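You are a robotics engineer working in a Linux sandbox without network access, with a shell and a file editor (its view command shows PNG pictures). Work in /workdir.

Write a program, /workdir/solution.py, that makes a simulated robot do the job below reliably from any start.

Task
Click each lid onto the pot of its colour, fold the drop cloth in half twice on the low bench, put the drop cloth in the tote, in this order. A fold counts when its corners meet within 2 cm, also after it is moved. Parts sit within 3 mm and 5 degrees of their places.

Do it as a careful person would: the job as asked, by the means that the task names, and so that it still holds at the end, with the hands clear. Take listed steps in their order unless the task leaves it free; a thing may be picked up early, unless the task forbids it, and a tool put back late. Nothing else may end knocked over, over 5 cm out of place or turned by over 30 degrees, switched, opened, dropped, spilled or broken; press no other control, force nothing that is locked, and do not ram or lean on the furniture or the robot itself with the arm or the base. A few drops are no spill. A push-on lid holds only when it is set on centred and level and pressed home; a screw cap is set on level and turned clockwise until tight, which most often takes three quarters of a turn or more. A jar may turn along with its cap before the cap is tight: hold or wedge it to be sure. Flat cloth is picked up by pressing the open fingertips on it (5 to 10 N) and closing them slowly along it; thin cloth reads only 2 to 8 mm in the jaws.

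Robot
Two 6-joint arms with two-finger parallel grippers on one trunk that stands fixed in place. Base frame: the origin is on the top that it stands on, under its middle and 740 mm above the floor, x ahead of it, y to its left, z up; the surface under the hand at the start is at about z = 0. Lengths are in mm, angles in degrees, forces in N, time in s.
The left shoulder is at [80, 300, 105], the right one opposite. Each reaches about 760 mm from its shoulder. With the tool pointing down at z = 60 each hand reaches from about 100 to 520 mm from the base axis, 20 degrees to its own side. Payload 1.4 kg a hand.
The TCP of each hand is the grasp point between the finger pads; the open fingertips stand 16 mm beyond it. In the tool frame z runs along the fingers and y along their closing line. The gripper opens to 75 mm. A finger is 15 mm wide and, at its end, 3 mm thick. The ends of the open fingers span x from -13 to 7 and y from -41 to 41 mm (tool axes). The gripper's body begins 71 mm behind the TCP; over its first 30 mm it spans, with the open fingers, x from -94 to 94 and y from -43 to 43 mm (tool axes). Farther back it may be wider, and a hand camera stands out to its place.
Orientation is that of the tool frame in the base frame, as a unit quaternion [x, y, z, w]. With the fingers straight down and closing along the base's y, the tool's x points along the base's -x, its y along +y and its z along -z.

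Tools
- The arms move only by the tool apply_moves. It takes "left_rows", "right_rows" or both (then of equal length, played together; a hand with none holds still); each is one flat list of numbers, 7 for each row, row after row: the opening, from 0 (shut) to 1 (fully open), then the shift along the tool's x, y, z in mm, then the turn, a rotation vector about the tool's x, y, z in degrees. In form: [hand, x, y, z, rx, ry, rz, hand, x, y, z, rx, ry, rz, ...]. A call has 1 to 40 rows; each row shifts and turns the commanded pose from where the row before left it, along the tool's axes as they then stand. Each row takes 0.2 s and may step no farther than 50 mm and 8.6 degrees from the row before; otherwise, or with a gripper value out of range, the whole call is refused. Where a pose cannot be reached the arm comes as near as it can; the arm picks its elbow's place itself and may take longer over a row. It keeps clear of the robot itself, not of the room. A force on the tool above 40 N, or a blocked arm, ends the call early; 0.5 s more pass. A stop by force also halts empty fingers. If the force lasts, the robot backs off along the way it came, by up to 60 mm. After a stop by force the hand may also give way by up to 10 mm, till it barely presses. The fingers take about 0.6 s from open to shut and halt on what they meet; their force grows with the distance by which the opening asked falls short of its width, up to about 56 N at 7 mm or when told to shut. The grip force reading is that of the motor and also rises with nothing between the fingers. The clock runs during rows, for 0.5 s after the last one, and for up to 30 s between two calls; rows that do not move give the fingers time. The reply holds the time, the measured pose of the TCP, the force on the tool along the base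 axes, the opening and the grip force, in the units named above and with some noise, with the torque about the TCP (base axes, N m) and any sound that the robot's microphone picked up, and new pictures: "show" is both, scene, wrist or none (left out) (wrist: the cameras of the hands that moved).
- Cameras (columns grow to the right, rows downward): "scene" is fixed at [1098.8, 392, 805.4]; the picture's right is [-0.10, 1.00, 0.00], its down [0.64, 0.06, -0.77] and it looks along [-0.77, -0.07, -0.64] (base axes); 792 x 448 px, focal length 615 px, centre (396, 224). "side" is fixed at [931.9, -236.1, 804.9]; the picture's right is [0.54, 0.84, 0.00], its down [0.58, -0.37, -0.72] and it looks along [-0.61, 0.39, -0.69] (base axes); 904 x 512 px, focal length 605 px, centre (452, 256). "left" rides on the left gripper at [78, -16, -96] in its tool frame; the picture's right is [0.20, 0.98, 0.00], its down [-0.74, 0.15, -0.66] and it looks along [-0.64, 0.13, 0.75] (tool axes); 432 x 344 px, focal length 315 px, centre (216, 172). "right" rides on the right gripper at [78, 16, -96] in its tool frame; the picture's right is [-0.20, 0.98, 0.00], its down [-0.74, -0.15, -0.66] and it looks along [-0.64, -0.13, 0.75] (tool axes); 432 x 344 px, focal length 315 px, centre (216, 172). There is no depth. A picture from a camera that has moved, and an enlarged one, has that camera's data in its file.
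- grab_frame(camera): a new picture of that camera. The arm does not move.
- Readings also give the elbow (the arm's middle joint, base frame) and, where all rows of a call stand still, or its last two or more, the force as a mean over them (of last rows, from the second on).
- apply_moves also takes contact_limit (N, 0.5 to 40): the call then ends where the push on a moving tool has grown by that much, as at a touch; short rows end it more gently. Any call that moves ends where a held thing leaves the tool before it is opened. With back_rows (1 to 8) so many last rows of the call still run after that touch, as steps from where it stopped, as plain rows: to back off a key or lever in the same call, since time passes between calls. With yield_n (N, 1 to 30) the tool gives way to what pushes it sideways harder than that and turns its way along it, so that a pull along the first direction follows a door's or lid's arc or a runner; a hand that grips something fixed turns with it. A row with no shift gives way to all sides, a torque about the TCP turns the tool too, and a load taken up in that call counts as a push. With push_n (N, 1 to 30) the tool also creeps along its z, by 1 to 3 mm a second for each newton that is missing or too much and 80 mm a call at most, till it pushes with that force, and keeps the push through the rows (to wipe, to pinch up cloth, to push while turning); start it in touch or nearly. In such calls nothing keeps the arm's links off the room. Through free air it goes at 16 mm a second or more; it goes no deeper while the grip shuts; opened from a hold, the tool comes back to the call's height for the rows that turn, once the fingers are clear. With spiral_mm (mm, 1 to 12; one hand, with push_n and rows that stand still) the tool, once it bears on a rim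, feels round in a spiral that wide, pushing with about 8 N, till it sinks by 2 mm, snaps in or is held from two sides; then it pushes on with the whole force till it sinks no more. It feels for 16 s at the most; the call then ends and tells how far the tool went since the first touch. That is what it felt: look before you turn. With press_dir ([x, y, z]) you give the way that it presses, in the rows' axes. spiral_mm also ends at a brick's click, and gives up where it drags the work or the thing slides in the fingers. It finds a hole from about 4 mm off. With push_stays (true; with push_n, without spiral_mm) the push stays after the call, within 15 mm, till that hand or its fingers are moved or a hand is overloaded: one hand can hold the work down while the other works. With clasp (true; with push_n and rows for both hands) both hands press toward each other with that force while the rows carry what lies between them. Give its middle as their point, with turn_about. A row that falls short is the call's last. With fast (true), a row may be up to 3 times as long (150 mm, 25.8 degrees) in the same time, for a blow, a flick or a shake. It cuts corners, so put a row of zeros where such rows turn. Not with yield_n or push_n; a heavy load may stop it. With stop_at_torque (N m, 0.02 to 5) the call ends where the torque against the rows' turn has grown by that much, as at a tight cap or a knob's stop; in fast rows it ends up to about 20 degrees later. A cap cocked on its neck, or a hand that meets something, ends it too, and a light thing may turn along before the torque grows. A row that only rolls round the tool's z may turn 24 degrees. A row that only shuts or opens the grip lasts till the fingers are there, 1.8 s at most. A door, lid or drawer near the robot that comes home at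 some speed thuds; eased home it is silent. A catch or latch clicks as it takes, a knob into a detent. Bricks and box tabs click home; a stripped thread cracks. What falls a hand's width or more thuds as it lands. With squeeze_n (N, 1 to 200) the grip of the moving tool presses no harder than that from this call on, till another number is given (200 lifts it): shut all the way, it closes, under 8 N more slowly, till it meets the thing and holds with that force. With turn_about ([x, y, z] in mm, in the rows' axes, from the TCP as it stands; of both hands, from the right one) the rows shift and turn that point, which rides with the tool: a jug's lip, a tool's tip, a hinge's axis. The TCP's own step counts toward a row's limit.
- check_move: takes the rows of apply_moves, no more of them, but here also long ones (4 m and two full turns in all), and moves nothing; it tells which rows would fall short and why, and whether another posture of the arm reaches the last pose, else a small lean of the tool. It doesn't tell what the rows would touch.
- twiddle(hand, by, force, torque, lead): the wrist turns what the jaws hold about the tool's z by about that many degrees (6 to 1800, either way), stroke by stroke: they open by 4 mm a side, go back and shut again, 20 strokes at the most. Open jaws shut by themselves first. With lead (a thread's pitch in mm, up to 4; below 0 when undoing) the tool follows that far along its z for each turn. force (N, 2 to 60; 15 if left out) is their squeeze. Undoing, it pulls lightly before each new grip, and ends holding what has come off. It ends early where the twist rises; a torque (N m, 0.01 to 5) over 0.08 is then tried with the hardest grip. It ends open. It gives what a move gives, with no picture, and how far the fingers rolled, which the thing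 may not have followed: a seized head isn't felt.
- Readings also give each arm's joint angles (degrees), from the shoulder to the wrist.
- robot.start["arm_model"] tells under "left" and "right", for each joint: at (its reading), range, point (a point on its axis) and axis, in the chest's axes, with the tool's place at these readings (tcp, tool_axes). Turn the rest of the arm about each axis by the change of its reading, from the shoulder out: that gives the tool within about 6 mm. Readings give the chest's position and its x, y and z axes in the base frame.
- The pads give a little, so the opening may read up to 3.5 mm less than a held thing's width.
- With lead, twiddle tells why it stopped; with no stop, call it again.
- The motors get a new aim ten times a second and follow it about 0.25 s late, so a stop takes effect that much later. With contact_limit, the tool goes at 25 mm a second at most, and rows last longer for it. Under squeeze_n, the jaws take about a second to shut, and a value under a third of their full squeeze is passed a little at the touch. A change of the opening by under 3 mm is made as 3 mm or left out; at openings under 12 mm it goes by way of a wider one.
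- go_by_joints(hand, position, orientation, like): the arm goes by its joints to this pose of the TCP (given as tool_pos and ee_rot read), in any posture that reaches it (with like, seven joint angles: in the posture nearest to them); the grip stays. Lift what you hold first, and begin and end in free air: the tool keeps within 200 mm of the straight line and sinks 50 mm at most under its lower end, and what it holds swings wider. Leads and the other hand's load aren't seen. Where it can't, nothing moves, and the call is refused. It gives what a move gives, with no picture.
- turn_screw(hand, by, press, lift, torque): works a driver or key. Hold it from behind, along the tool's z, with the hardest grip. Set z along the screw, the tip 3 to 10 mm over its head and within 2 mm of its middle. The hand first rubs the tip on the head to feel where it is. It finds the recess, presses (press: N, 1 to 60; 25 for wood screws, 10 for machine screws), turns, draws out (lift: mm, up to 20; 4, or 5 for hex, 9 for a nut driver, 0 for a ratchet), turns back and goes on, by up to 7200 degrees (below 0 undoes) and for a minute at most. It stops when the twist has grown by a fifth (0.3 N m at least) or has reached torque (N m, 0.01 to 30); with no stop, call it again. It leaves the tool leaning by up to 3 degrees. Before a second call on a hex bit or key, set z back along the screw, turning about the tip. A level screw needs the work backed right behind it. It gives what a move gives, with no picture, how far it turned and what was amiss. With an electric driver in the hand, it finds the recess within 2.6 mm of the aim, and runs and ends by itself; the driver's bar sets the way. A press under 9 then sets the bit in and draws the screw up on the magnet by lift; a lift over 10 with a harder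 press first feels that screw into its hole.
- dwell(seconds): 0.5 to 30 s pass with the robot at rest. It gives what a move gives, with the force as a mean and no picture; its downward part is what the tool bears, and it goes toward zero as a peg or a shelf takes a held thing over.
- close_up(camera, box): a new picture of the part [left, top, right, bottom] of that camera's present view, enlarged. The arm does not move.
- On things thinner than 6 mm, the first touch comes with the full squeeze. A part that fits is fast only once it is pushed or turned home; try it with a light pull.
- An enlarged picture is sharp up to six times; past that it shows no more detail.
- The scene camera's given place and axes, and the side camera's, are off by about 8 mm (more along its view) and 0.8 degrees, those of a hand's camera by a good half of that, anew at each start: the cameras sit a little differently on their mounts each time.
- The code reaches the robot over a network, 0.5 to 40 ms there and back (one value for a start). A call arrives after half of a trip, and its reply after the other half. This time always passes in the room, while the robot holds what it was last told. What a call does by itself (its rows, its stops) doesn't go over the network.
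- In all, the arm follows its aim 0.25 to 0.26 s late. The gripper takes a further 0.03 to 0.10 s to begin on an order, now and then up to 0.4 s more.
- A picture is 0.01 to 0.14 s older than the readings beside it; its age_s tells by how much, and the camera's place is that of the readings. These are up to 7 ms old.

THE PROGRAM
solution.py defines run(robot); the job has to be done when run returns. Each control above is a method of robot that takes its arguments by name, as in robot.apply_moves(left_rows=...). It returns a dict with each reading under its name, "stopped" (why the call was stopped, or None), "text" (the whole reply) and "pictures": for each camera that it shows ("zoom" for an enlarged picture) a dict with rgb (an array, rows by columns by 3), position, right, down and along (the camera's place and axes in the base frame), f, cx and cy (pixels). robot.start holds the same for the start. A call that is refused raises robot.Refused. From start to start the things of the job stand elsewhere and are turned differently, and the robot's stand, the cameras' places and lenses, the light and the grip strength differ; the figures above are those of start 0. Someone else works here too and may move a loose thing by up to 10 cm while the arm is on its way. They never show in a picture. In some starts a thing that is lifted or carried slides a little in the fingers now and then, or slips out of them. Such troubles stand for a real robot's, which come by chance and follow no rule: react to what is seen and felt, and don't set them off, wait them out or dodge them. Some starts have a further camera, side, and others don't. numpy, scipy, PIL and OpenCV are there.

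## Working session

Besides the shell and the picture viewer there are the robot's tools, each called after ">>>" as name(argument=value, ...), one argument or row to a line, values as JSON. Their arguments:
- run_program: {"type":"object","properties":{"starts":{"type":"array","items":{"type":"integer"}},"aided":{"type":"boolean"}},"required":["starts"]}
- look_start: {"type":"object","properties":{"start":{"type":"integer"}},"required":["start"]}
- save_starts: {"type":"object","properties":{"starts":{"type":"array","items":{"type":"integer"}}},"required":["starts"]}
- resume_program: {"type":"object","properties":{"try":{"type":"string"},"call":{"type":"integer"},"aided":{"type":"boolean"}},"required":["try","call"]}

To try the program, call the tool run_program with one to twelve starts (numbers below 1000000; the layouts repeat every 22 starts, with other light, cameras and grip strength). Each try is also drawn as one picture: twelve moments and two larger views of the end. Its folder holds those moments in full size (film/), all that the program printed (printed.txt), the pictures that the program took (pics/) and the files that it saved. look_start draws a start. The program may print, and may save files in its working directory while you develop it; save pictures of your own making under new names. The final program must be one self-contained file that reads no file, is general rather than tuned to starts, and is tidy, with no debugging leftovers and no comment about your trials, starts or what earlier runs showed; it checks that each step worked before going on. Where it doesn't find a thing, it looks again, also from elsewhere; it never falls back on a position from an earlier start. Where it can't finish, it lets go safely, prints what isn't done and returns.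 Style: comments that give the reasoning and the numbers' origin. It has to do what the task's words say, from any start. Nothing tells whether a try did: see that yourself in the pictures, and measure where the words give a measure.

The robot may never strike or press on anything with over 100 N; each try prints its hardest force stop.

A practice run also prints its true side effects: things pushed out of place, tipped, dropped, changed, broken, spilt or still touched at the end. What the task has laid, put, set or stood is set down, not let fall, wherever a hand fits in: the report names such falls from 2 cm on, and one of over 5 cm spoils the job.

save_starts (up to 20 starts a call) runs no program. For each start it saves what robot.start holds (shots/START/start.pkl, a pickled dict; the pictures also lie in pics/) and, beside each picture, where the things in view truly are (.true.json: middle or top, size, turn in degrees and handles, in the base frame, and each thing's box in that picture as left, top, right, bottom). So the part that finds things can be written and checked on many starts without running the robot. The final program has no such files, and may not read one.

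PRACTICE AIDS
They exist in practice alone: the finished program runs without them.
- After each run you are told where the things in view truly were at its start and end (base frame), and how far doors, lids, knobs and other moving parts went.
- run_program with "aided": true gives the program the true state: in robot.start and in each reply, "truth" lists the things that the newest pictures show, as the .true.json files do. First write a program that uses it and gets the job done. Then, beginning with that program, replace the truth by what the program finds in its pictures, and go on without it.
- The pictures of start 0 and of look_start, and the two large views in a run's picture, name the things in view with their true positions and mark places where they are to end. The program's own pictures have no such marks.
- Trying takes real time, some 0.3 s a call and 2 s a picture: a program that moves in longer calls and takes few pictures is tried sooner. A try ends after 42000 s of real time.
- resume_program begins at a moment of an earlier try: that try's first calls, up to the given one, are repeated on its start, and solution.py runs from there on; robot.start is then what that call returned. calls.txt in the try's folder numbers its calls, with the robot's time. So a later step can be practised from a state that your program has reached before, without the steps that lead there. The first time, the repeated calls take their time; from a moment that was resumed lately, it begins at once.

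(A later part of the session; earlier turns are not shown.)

View /workdir/view/a.png

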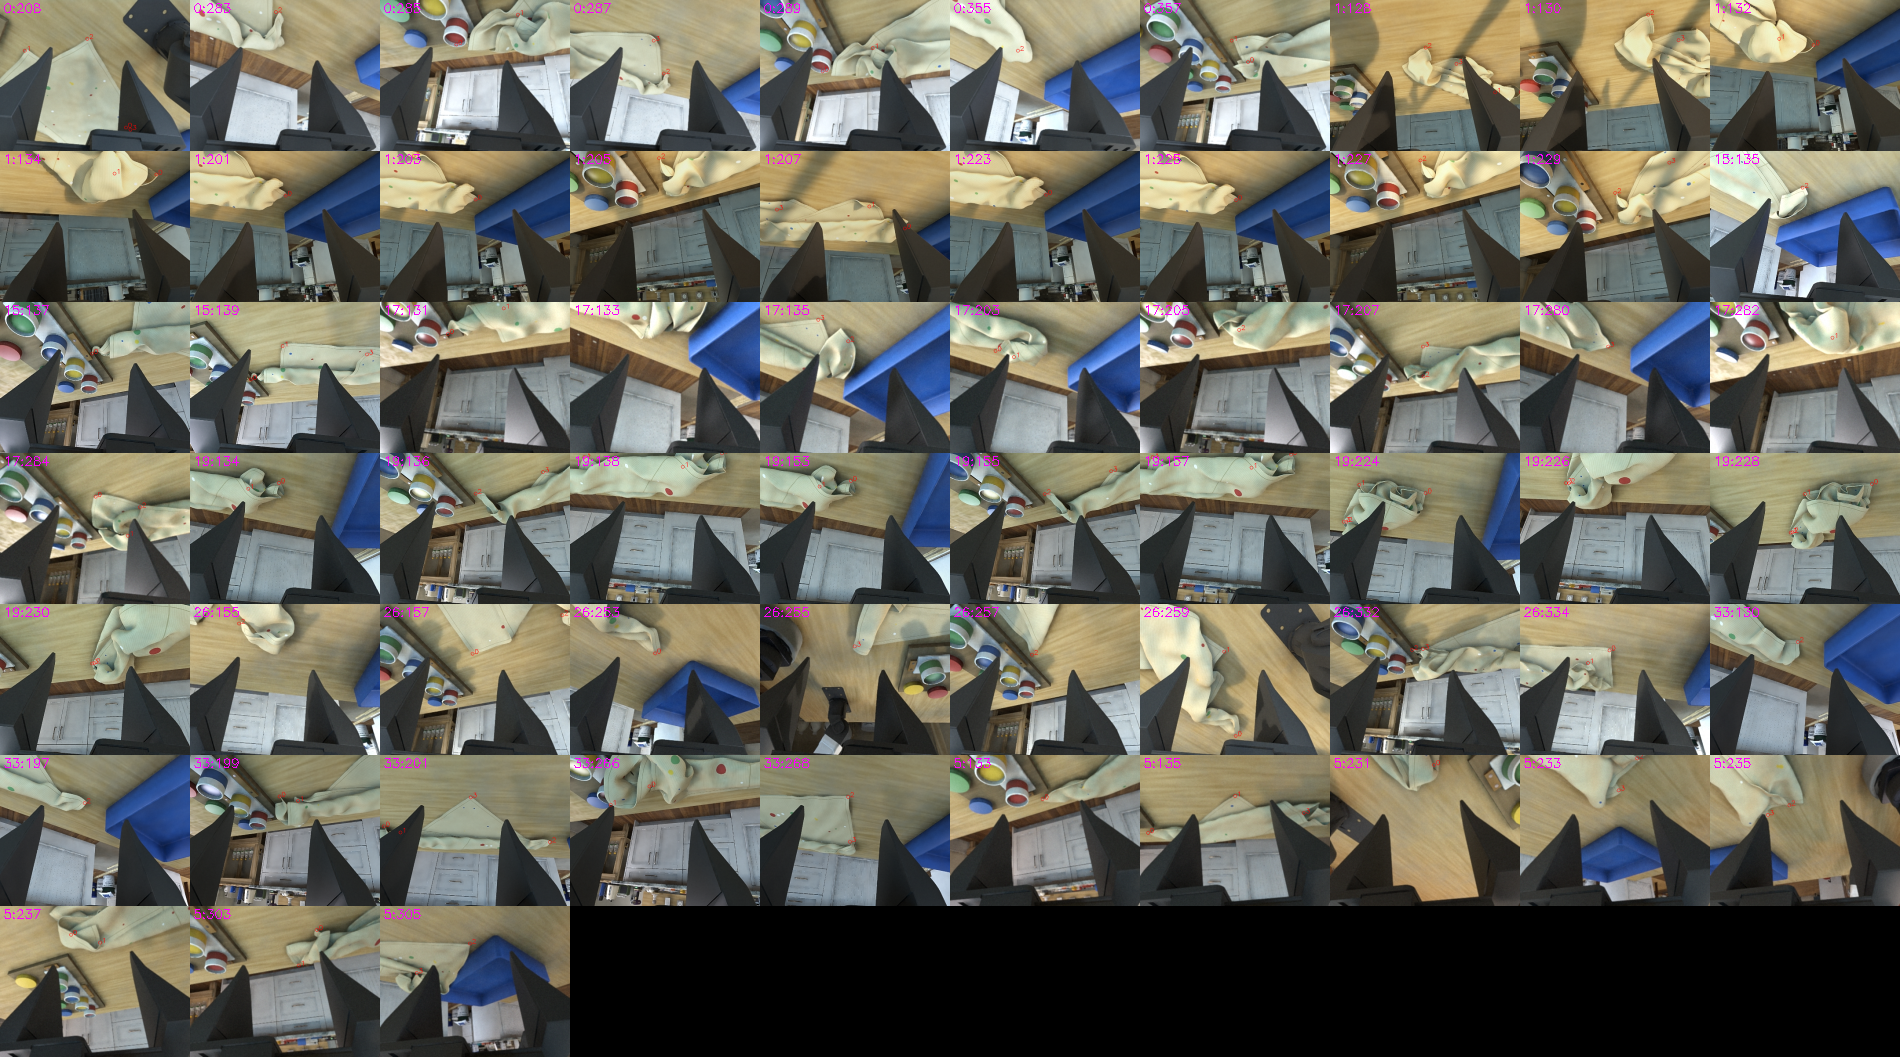

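```bash
cd /workdir; ls; wc -l src/*.py exp/*.py dev/*.py; cat src/a_core.py src/b_motion.py
```

```text
bak
build.py
dev
exp
mk.sh
pics
runs
shots
solution.py
src
start0
sub.py
truth.py
view
   306 src/a_core.py
   262 src/b_motion.py
   382 src/c_sight.py
   383 src/d_survey.py
   248 src/e_lids.py
   186 src/f_hands.py
   169 src/g_chart.py
   308 src/h_spread.py
   100 src/i_fold.py
    27 exp/_x.py
     5 exp/c0.py
     8 exp/c1.py
    16 exp/e1.py
    19 exp/e2.py
     4 exp/e3.py
    25 exp/e4.py
  1570 exp/sol020.py
     8 exp/util.py
    16 dev/an1.py
    22 dev/an10.py
    15 dev/an11.py
    33 dev/an2.py
    18 dev/an3.py
    16 dev/an4.py
    14 dev/an5.py
    17 dev/an6.py
    38 dev/an7.py
    44 dev/an8.py
    31 dev/an9.py
    20 dev/at.py
    33 dev/cam.py
    14 dev/crop.py
    14 dev/dbg.py
    57 dev/devtools.py
    12 dev/gr.py
    17 dev/kept.py
    53 dev/kin.py
    15 dev/ks.py
    15 dev/land.py
  2347 dev/lib.py
    14 dev/pics.py
    19 dev/pinches.py
    11 dev/pk.py
    17 dev/pl.py
    17 dev/pl2.py
    85 dev/pots0.py
    29 dev/replay.py
    73 dev/rob.py
     9 dev/t1.py
    10 dev/tr.py
     7 dev/v1.py
    14 dev/v2.py
    15 dev/v3.py
    23 dev/v4.py
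    14 dev/v5.py
    28 dev/v6.py
  7272 total
import itertools
from functools import cached_property

import cv2
import numpy as np
from scipy.ndimage import binary_fill_holes, map_coordinates
from scipy.spatial.transform import Rotation

# ----------------------------------------------------------------------------
# Geometry (mm and radians; base frame, the bench top is z = 0)
# ----------------------------------------------------------------------------

DEG = np.pi / 180
UP = np.array([0.0, 0.0, 1.0])
DOWN = np.diag([-1.0, 1.0, -1.0])  # tool axes: fingers down, closing along y


class Trouble(Exception):
    """A step has not worked; the text says why."""


def unit(v):
    v = np.asarray(v, float)
    return v / np.maximum(np.linalg.norm(v, axis=-1, keepdims=True), 1e-9)


def norm(v):
    return np.linalg.norm(v, axis=-1)


def turn(axis, angle):
    """Rotation matrices about coordinate axis 0, 1 or 2."""
    angle = np.asarray(angle, float)
    i, j = (axis + 1) % 3, (axis + 2) % 3
    m = np.zeros(angle.shape + (3, 3))
    m[..., axis, axis] = 1
    m[..., i, i] = m[..., j, j] = np.cos(angle)
    m[..., j, i] = np.sin(angle)
    m[..., i, j] = -np.sin(angle)
    return m


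def from_rotvec(v):
    return Rotation.from_rotvec(v).as_matrix()


def to_rotvec(m):
    return Rotation.from_matrix(m).as_rotvec()


def heading(v):
    v = np.asarray(v, float)
    return np.arctan2(v[..., 1], v[..., 0])


def along(angle):
    """Level unit vectors with these headings."""
    angle = np.asarray(angle, float)
    return np.stack([np.cos(angle), np.sin(angle), 0 * angle], -1)


def wrap(angle):
    return (angle + np.pi) % (2 * np.pi) - np.pi


def at_height(p, z):
    p = np.asarray(p, float)
    return np.stack([p[..., 0], p[..., 1], z + 0 * p[..., 0]], -1)


def tool_axes(yaw, lean=0.0, swing=0.0):
    """The hand turned by yaw about the vertical, its tips leant ahead about the
    closing line and swung sideways."""
    return turn(2, yaw) @ turn(1, -np.asarray(lean, float)) @ turn(0, swing) @ DOWN


def grid(*axes):
    return [a.ravel() for a in np.meshgrid(*axes, indexing="ij")]


def box_corners(centre, half):
    signs = np.array(list(itertools.product((-1, 1), repeat=3)))
    return np.asarray(centre, float) + signs * half


class Unknown:
    """Numbers for the pictures to settle: what is expected, and how far off they may be."""

    def __init__(self, give, expected=0.0):
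        self.give = np.array(give, float)
        self.expected = np.zeros(len(give)) + expected
        self.value = self.expected.copy()


class View:
    """A picture with its pinhole camera; axes has the rows right, down, along."""

    def __init__(self, picture):
        self.rgb = picture["rgb"]
        self.size = np.array(self.rgb.shape[1::-1])
        self.f = picture["f"]
        self.centre = np.array([picture["cx"], picture["cy"]]) - 0.5
        u, _, v = np.linalg.svd([picture["right"], picture["down"], picture["along"]])
        self.told = np.array(picture["position"], float), u @ v
        self.place, self.axes = self.told

    def pixel(self, points):
        q = (np.asarray(points, float) - self.place) @ self.axes.T
        return self.centre + self.f * q[..., :2] / np.maximum(q[..., 2:], 1.0)

    def ray(self, pixels):
        xy = (np.asarray(pixels, float) - self.centre) / self.f
        return unit(np.concatenate([xy, np.ones_like(xy[..., :1])], -1) @ self.axes)

    def on_level(self, pixels, z):
        d = self.ray(pixels)
        return self.place + d * ((z - self.place[2]) / np.minimum(d[..., 2], -1e-3))[..., None]

    def shows(self, points, border=2):
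        u = self.pixel(points)
        return np.all((u > border) & (u < self.size - 1 - border), -1)

    def sample(self, image, points):
        """The image's values at these places in the room, 0 outside the picture."""
        u = self.pixel(points)
        return map_coordinates(image, [u[..., 1], u[..., 0]], order=1)

    def mm_per_pixel(self, point):
        return norm(point - self.place) / self.f


# ----------------------------------------------------------------------------
# One arm: kinematics, the error of its readings, its bulk
# ----------------------------------------------------------------------------

# Link sizes from robot.start["arm_model"]. The six angles are base yaw, shoulder,
# elbow, wrist pitch, wrist swing and roll, all 0 with the upper arm upright and
# the fingers down.
SHOULDER_OUT, UPPER_ARM, FOREARM, WRIST_DROP = 20.0, 264.0, np.array([245.0, 0, 60]), 74.0
WRIST_TO_TCP = np.array([44.0, 0, 166.3])
TIP = np.array([3.0, 0, 16])  # middle of the fingers' ends, tool axes
JAW = 75.0
# Joint springs in N mm per radian, from motor torque over lag when pressing.
STIFFNESS = np.array([80.0, 80, 80, 10, 10, 10]) * 1000
BACKLASH = 0.25 * DEG  # of the base joint, behind its encoder
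USUAL_POSTURE = np.array([0, 22, -10, -12, 0, 0]) * DEG


class Arm:
    def __init__(self, name, reply):
        self.name = name
        self.side = 1 if name == "left" else -1
        yaw = sorted([148 * self.side, -173 * self.side])
        # The elbow is kept 12 degrees short of straight, where the arm is singular.
        self.low = np.array([yaw[0], -88, -64, -178, -88, -118]) * DEG
        self.high = np.array([yaw[1], 118, 85, -2, 88, 118]) * DEG
        # Found by the survey: joint offsets (6), their slopes over the angle (6), the shift (3)
        # and turn (3) of the camera on its mount, and the TCP's error in the usual posture (3).
        # That error is small however large the offsets are, so they shift the base against it.
        self.errors = Unknown(np.repeat([3 * DEG, 0.7 * DEG, 5, 0.5 * DEG, 5], [6, 6, 3, 3, 3]))
        self.lever = np.zeros((3, 6))
        self.lever = self.jacobian(USUAL_POSTURE, self.forward(USUAL_POSTURE)[0])
        self.blur = 6.0  # how far the fingers may be from where its camera expects them
        self.local = np.zeros(6)  # what the latest close look adds to the error model
        self.slack = 0.0
        self.read(reply)
        self.aim = self.reading.copy()  # what the motors are told
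        self.lead = np.zeros(6)  # the part of the aim that only overcomes friction
        self.grip = min(self.opening / JAW, 1.0)
        self.wish = DOWN  # the tool's axes while it carries cloth, as far as the joints allow
        self.hold = None  # how it holds the cloth

    @property
    def drift(self):
        return self.errors.value[18:] - self.lever @ self.errors.value[:6]

    @property
    def base(self):
        return self.drift + [60, 300 * self.side, 105]

    def read(self, reply):
        place = reply[self.name + "_tool_pos"] + self.drift
        axes = Rotation.from_quat(reply[self.name + "_ee_rot"]).as_matrix()
        self.reading = self.inverse(place, axes, clip=True)
        self.opening = reply[self.name + "_opening"]
        self.squeeze = reply[self.name + "_gripper_force"]

    def chain(self, q):
        """Points on the six joints and the TCP, the joints' axes, and the tool's axes."""
        q = np.asarray(q, float)
        r1 = turn(2, q[..., 0])
        r2 = r1 @ turn(1, q[..., 1])
        r3 = r2 @ turn(1, q[..., 2])
        r4 = r3 @ turn(1, q[..., 3])
        r5 = r4 @ turn(0, q[..., 4])
        tool = r5 @ turn(2, q[..., 5]) @ DOWN
        base = self.base
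        shoulder = base + SHOULDER_OUT * r1[..., 0]
        elbow = shoulder + UPPER_ARM * r2[..., 2]
        pitch = elbow + r3 @ FOREARM
        wrist = pitch - WRIST_DROP * r4[..., 2]
        points = [base + 0 * wrist, shoulder, elbow, pitch, wrist, wrist,
                  wrist + tool @ WRIST_TO_TCP]
        axes = [r1[..., 2], r1[..., 1], r1[..., 1], r1[..., 1], r4[..., 0], r5[..., 2]]
        return np.stack(points, -2), np.stack(axes, -2), tool

    def forward(self, q):
        points, _, tool = self.chain(q)
        return points[..., 6, :], tool

    def inverse(self, place, tool, clip=False):
        """Joint angles, elbow up, for TCP poses; NaN where the arm is too short."""
        wrist = place - tool @ WRIST_TO_TCP - self.base
        yaw = heading(wrist)
        m = turn(2, -yaw) @ tool @ DOWN
        pitch = np.arctan2(m[..., 0, 2], m[..., 2, 2])
        out = norm(wrist[..., :2]) - SHOULDER_OUT + WRIST_DROP * np.sin(pitch)
        up = wrist[..., 2] + WRIST_DROP * np.cos(pitch)
        fore = norm(FOREARM)
        cos = (out ** 2 + up ** 2 - UPPER_ARM ** 2 - fore ** 2) / (2 * UPPER_ARM * fore)
        bend = np.arccos(np.clip(cos, -1, 1))
        if not clip:
            bend = np.where(np.abs(cos) > 1, np.nan, bend)
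        shoulder = np.arctan2(out, up) - np.arctan2(fore * np.sin(bend),
                                                    UPPER_ARM + fore * np.cos(bend))
        elbow = bend - np.arctan2(FOREARM[0], FOREARM[2])
        return np.stack([yaw, shoulder, elbow, pitch - shoulder - elbow,
                         np.arcsin(np.clip(-m[..., 1, 2], -1, 1)),
                         np.arctan2(m[..., 1, 0], m[..., 1, 1])], -1)

    def for_tip(self, tip, tool):
        return self.inverse(tip - tool @ TIP, tool)

    def true_angles(self, reading):
        offset, slope = self.errors.value[:12].reshape(2, 6)
        return reading + offset + slope * (reading - USUAL_POSTURE)

    def read_angles(self, q):
        offset, slope = self.errors.value[:12].reshape(2, 6)
        return (q - self.local - offset + slope * USUAL_POSTURE) / (1 + slope)

    @property
    def q(self):
        """Where the links truly are."""
        return self.true_angles(self.reading) + self.local - [self.slack, 0, 0, 0, 0, 0]

    @property
    def pose(self):
        return self.forward(self.q)

    @property
    def tip(self):
        place, tool = self.pose
        return place + tool @ TIP

    def room_in_joints(self, q):
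        """The least angle to a joint's end; negative where q is out of reach."""
        reading = self.read_angles(q)
        room = np.minimum(reading - self.low, self.high - reading).min(-1)
        return np.where(np.isnan(room), -1.0, room)

    def friction(self, q):
        """How far each joint trails a slow aim. Measured by moving to and fro: the
        shoulder's share grows with the arm's reach, as its load does."""
        reach = norm((self.chain(q)[0][..., 3, :] - self.base)[..., :2])
        trail = np.zeros(np.shape(q)) + [0.2, 0, 0.8, 0.8, 0.9, 0.8]
        trail[..., 1] = np.clip(reach / 500 + 0.3, 0.5, 1.4)
        return trail * DEG

    def jacobian(self, q, point):
        points, axes, _ = self.chain(q)
        return np.cross(axes, point - points[:6]).T

    def hand_bulk(self, opening):
        """Spheres (x, y, z, radius; tool axes) that fill fingers, body and camera."""
        spheres = [(78, -16 * self.side, -100, 17), (40, -8 * self.side, -110, 10),
                   (-44, 0, -105, 34), (-44, 0, -150, 34)]
        for sign in (-1, 1):
            # A finger is a wedge: (z, its two edges in x, its thickness).
            for z, back, front, thick in ((14.5, 0, 5, 3), (6, -6, 5, 5), (-4, -13, 4, 7),
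                                          (-18, -23, 2, 11), (-35, -36, -2, 18),
                                          (-55, -62, -8, 26)):
                for x in (back, front):
                    spheres.append((x, sign * (opening + thick) / 2, z, thick / 2))
            spheres += [(x, sign * y, -80, 13) for x in (-80, -45, -10)
                        for y in (20, max(40, opening / 2 + 22))]
        return np.array(spheres, float)

    def bulk(self, q, opening=None):
        """Centres and radii of spheres that fill the arm; the links' come first."""
        points, axes, tool = self.chain(q)
        shoulder, elbow, pitch, wrist = (points[..., i, :] for i in (1, 2, 3, 4))
        links = [shoulder + (elbow - shoulder) * t for t in (0, 0.25, 0.5, 0.75, 1)]
        links += [elbow + (pitch - elbow) * t for t in (0.25, 0.5, 0.75, 1)]
        links += [wrist, wrist + 50 * axes[..., 4, :]]
        hand = self.hand_bulk(self.grip * JAW if opening is None else opening)
        placed = points[..., 6:, :] + hand[:, :3] @ np.swapaxes(tool, -1, -2)
        radii = np.r_[50, 40, 40, 42, 52, 45, 42, 42, 48, 36, 36, hand[:, 3]]
        return np.concatenate([np.stack(links, -2), placed], -2), radii


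LINK_SPHERES = 11
# The spheres of Arm.bulk in convex groups: links, the hand's body, then the two fingers.
ARM_PARTS = [np.r_[0:5], np.r_[4:9], np.r_[8:11], np.r_[9:11, 13:15, 27:33, 45:51],
             np.r_[11:13], np.r_[15:27], np.r_[33:45]]



# ----------------------------------------------------------------------------
# Moving the arms
# ----------------------------------------------------------------------------

ROW_SHIFT, ROW_TURN = 49.0, 8.4 * DEG  # just under what apply_moves allows


def joint_line(q0, q1):
    steps = int(np.abs(q1 - q0).max() / (1.5 * DEG)) + 2
    return np.linspace(q0, q1, steps)


def pose_line(pose0, pose1, steps=None):
    """Places and tool axes on the straight way between two poses."""
    (p0, r0), (p1, r1) = pose0, pose1
    rotvec = to_rotvec(r0.T @ r1)
    steps = steps or int(max(norm(p1 - p0) / 5, norm(rotvec) / (1.5 * DEG))) + 2
    t = np.linspace(0, 1, steps)[:, None]
    return p0 + (p1 - p0) * t, r0 @ from_rotvec(rotvec * t)


def box_distance(points, centre, yaw, half):
    local = np.abs((points - centre) @ turn(2, yaw)) - half
    return norm(np.maximum(local, 0)) + np.minimum(local.max(-1), 0)


def post_distance(points, centre, radius, top):
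    """Distance to an upright cylinder that stands on the bench."""
    out = norm(points[..., :2] - centre[:2]) - radius
    up = points[..., 2] - top
    return np.hypot(np.maximum(out, 0), np.maximum(up, 0)) + np.minimum(np.maximum(out, up), 0)


class Mover:
    """Plays paths of true joint angles, and knows what the arms may run into."""

    def __init__(self, robot):
        self.robot = robot
        self.reply = robot.start
        self.left, self.right = Arm("left", robot.start), Arm("right", robot.start)
        self.arms = (self.left, self.right)
        self.things = []  # each has a method distance(points)
        self.sounds = ""

    def other(self, arm):
        return self.right if arm is self.left else self.left

    # -- clearance ------------------------------------------------------------

    def clearance(self, arm, q, opening=None, ignore=(), touch=0.0):
        """The arm's least gap to the things, the bench and the robot's fixed parts. The
        fingertips' gap to the bench counts as wider by touch."""
        q = np.nan_to_num(q)
        centres, radii = arm.bulk(q, opening)
        gap = centres[..., 2] + touch * (radii < 6)
        for thing in self.things:
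            if thing not in ignore:
                gap = np.minimum(gap, thing.distance(centres))
        # The trunk is a post on a foot. A higher bench with bottles stands behind it. The
        # radii include the 25 mm or so by which check_move keeps off the robot's own parts.
        origin = np.zeros(3)
        gap = np.minimum(gap, post_distance(centres, origin, 85, 115))
        gap = np.minimum(gap, post_distance(centres, origin, 50, 1500))
        gap = np.minimum(gap, centres[..., 0] + 140)
        gap = np.minimum(gap, post_distance(centres, self.other(arm).base, 75, 170))
        own = post_distance(centres[..., LINK_SPHERES:, :], arm.base, 78, 170)
        upper = norm(centres[..., LINK_SPHERES:, None, :] - centres[..., None, 1:4, :])
        own = np.minimum(own, upper.min(-1) - 62)
        # The two spheres at the shoulder never leave the arm's own foot.
        return np.minimum((gap - radii)[..., 2:].min(-1), (own - radii[LINK_SPHERES:]).min(-1))

    def gap_between(self, arm, q, q_other=None):
        """The least gap between this arm at q and the other one."""
        other = self.other(arm)
        a, ra = arm.bulk(np.nan_to_num(q))
        b, rb = other.bulk(other.q if q_other is None else np.nan_to_num(q_other))
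        keep = (ra > 8) | (ra < 2)  # the fingers' middles add nothing here
        d = norm(a[..., keep, None, :] - b[..., None, keep, :]) - ra[keep, None] - rb[keep]
        return d.min((-1, -2)) - 30  # the robot refuses to bring its arms nearer

    def is_free(self, arm, q, gap=15.0, **options):
        q = np.asarray(q)
        free = np.atleast_1d(arm.room_in_joints(q) > 2.5 * DEG)
        q = np.atleast_2d(q)
        if free.any():
            free[free] = self.clearance(arm, q[free], **options) > gap
        if free.any():
            free[free] = self.gap_between(arm, q[free]) > 15
        return free

    # -- playing rows ---------------------------------------------------------

    def send(self, aims, grips=None, **options):
        """Takes each arm's aims, one a row. False if the robot stopped on the way."""
        count = len(next(iter(aims.values())))
        poses = {arm: arm.forward(np.vstack([arm.aim, aims[arm]])) for arm in aims}
        rows = {arm: [] for arm in aims}
        for k in range(count):
            steps = {arm: (p[k + 1] - p[k], to_rotvec(r[k].T @ r[k + 1]))
                     for arm, (p, r) in poses.items()}
            parts = int(max(max(norm(shift) / ROW_SHIFT, norm(rotvec) / ROW_TURN)
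                            for shift, rotvec in steps.values())) + 1
            for arm, (shift, rotvec) in steps.items():
                if grips and arm in grips:
                    arm.grip = float(np.clip(grips[arm][k], 0, 1))
                for i in range(parts):
                    axes = poses[arm][1][k] @ from_rotvec(rotvec * i / parts)
                    rows[arm].append([arm.grip, *(shift @ axes / parts), *(rotvec / parts / DEG)])
        for first in range(0, len(next(iter(rows.values()))), 40):
            self.take(self.robot.apply_moves(**{
                arm.name + "_rows": np.round(rows[arm][first:first + 40], 4).ravel().tolist()
                for arm in rows}, **options))
            if self.reply["stopped"] or "out of reach" in self.reply["text"]:
                for arm in aims:
                    self.reset_aim(arm)
                return False
        for arm in aims:
            arm.aim = np.array(aims[arm][-1])
        return True

    def reset_aim(self, arm):
        """After a stop the robot's own aim is unknown. Going to where the hand is sets it."""
        try:
            self.take(self.robot.go_by_joints(
                hand=arm.name, position=self.reply[arm.name + "_tool_pos"],
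                orientation=self.reply[arm.name + "_ee_rot"]))
        except self.robot.Refused:
            pass
        arm.aim, arm.lead = arm.reading.copy(), np.zeros(6)

    def take(self, reply):
        self.reply = reply
        self.sounds += " ".join(line for line in reply["text"].split("\n") if "heard" in line)
        for arm in self.arms:
            arm.read(reply)

    def follow(self, paths, speed=180.0, rest=0):
        """Plays paths of true joint angles (of equal length) together, at this speed of
        the TCP in mm/s, easing in and out. Each joint's aim leads by its friction."""
        cost = 0
        for arm, path in paths.items():
            if arm.room_in_joints(path).min() < min(arm.room_in_joints(arm.q), 0) - 0.5 * DEG:
                raise Trouble(f"the {arm.name} arm cannot reach")
            place, tool = arm.forward(path)
            angle = norm(to_rotvec(np.swapaxes(tool[:-1], 1, 2) @ tool[1:]))
            angle = np.maximum(angle, np.abs(np.diff(path, axis=0)).max(1) / 1.5)
            cost = np.maximum(cost, np.maximum(norm(np.diff(place, axis=0)) / (0.2 * speed),
                                               angle / (DEG * np.clip(speed / 25, 3, 7.5))))
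        cost = np.r_[0, np.cumsum(cost + 1e-9)]
        count = int(cost[-1] + 2.5)
        pace = np.minimum(1, np.minimum(np.arange(1, count + 1) / 2, np.arange(count, 0, -1) / 3))
        marks = np.cumsum(pace) / pace.sum() * cost[-1]
        aims = {}
        for arm, path in paths.items():
            wanted = arm.read_angles(np.stack([np.interp(marks, cost, j) for j in path.T], 1))
            trail = arm.friction(wanted)
            trail[:, 0] += BACKLASH
            now = arm.reading - [arm.slack, 0, 0, 0, 0, 0]
            # What friction does not explain of the present lag is sag; it holds nearby.
            sag = np.clip(arm.aim - arm.reading - arm.lead, -1.5 * DEG, 1.5 * DEG)
            leads = []
            for step, most in zip(np.diff(np.vstack([now, wanted]), axis=0), trail):
                # The lead builds up over the first half degree of a joint's travel.
                arm.lead = np.clip(arm.lead + 4 * step, -most, most)
                arm.slack = np.clip(arm.slack + 4 * step[0], -BACKLASH, BACKLASH)
                leads.append(arm.lead)
            fade = np.exp(-norm(wanted - now) / (40 * DEG))[:, None]
            aims[arm] = np.clip(wanted + leads + sag * fade, arm.low, arm.high)
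            aims[arm] = np.vstack([aims[arm]] + [aims[arm][-1]] * rest)
        return self.send(aims)

    def wait(self, arm, rows=2):
        return self.send({arm: [arm.aim] * rows})

    def set_jaws(self, openings, rows=1):
        """Brings the jaws of these arms to these widths in so many rows."""
        grips = {arm: np.linspace(arm.grip, width / JAW, rows + 1)[1:]
                 for arm, width in openings.items()}
        return self.send({arm: [arm.aim] * rows for arm in openings}, grips)

    def straight(self, arm, place, tool=None, speed=120.0, rest=0):
        pose = arm.pose
        line = pose_line(pose, (place, pose[1] if tool is None else tool))
        return self.follow({arm: arm.inverse(*line)}, speed, rest)

    def nudge(self, arm, shift):
        """A small, exact shift of the fingertips by the three big joints. A joint that turns
        back must first wind its spring through the friction; that is done in parts, so that
        it does not overshoot."""
        step = np.linalg.solve(arm.jacobian(arm.q, arm.tip)[:, :3], shift)
        step[np.abs(step) < 0.04 * DEG] = 0
        way, most = np.sign(step), arm.friction(arm.q)[:3] + [BACKLASH, 0, 0]
        wound = way * arm.lead[:3] / most
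        lead = np.where(way == 0, arm.lead[:3], way * most * np.clip(wound + 0.25, 0.25, 1))
        start, before = arm.aim, arm.reading
        aim = start + np.r_[0.9 * step + lead - arm.lead[:3], 0, 0, 0]
        played = self.send({arm: [start + (aim - start) * t for t in (0.5, 0.85, 1, 1)]})
        moved = (arm.reading - before)[:3]
        slack = np.clip(arm.slack + moved[0], -BACKLASH, BACKLASH)
        moved[0] -= slack - arm.slack
        arm.slack = slack
        arm.lead[:3] = np.where(way * moved > 0.05 * DEG, way * most,
                                np.clip(lead + 0.9 * step, -most, most))
        return played

    def settle(self, arm, tip, tolerance=1.5, tries=4):
        for _ in range(tries):
            error = tip - arm.tip
            pushing = norm(self.reply[arm.name + "_force"]) > 12
            if norm(error) < tolerance or pushing or not self.nudge(arm, error):
                break

    def bear(self, arm, force, rest_aim, rows=3):
        """Winds the joints' springs so that the fingertips push with just this force. A
        plain shift of the soft arm into the work would also drag it sideways."""
        aim = rest_aim + arm.jacobian(arm.q, arm.tip).T @ force / STIFFNESS
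        return self.send({arm: np.linspace(arm.aim, aim, rows + 1)[1:]})

    # -- free travel ----------------------------------------------------------

    def route(self, arm, goal):
        """A clear path to the goal: the straight one in the joints, or over postures
        with the hand raised and drawn in."""
        start = arm.q

        def wide_enough(gaps, way):
            """25 mm, or near an end of the way as much as is there."""
            ends = np.minimum(gaps[0] + 0.1 * way, max(gaps[-1], 4) + 0.1 * (way[-1] - way))
            return np.all(gaps > np.minimum(25, ends - 4))

        def raised(q, shoulder, elbow):
            pitch = min(-8 * DEG, q[1:4].sum() - (shoulder + elbow) * DEG)
            return np.r_[q[0], shoulder * DEG, elbow * DEG, pitch, 0.5 * q[4], q[5]]

        def lifted(q, by):
            return q - np.array([0, by, by, -by / 2, 0, 0]) * DEG

        options = [[]]
        for by in (6, 12, 20):
            options += [[lifted((start + goal) / 2, by)], [lifted(start, by), lifted(goal, by)]]
        for posture in ((0, -15), (-20, 0), (-35, 15)):
            high = [raised(start, *posture), raised(goal, *posture)]
            options += [high, [lifted(start, 8), *high, lifted(goal, 8)]]
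        for vias in options:
            stops = [start, *(np.clip(v, arm.low + 6 * DEG, arm.high - 6 * DEG) for v in vias), goal]
            path = np.vstack([joint_line(a, b) for a, b in zip(stops, stops[1:])])
            way = np.r_[0, np.cumsum(norm(np.diff(arm.forward(path)[0], axis=0)))]
            if (wide_enough(self.clearance(arm, path), way)
                    and wide_enough(self.gap_between(arm, path), way)):
                return path
        return None

    def travel(self, arm, goal, speed=240.0, rest=0):
        for _ in range(2):
            path = self.route(arm, goal)
            if path is None:
                raise Trouble(f"no clear way for the {arm.name} arm")
            if self.follow({arm: path}, speed, rest):
                return
        raise Trouble(f"the {arm.name} arm was stopped: {self.reply['stopped']}")
```

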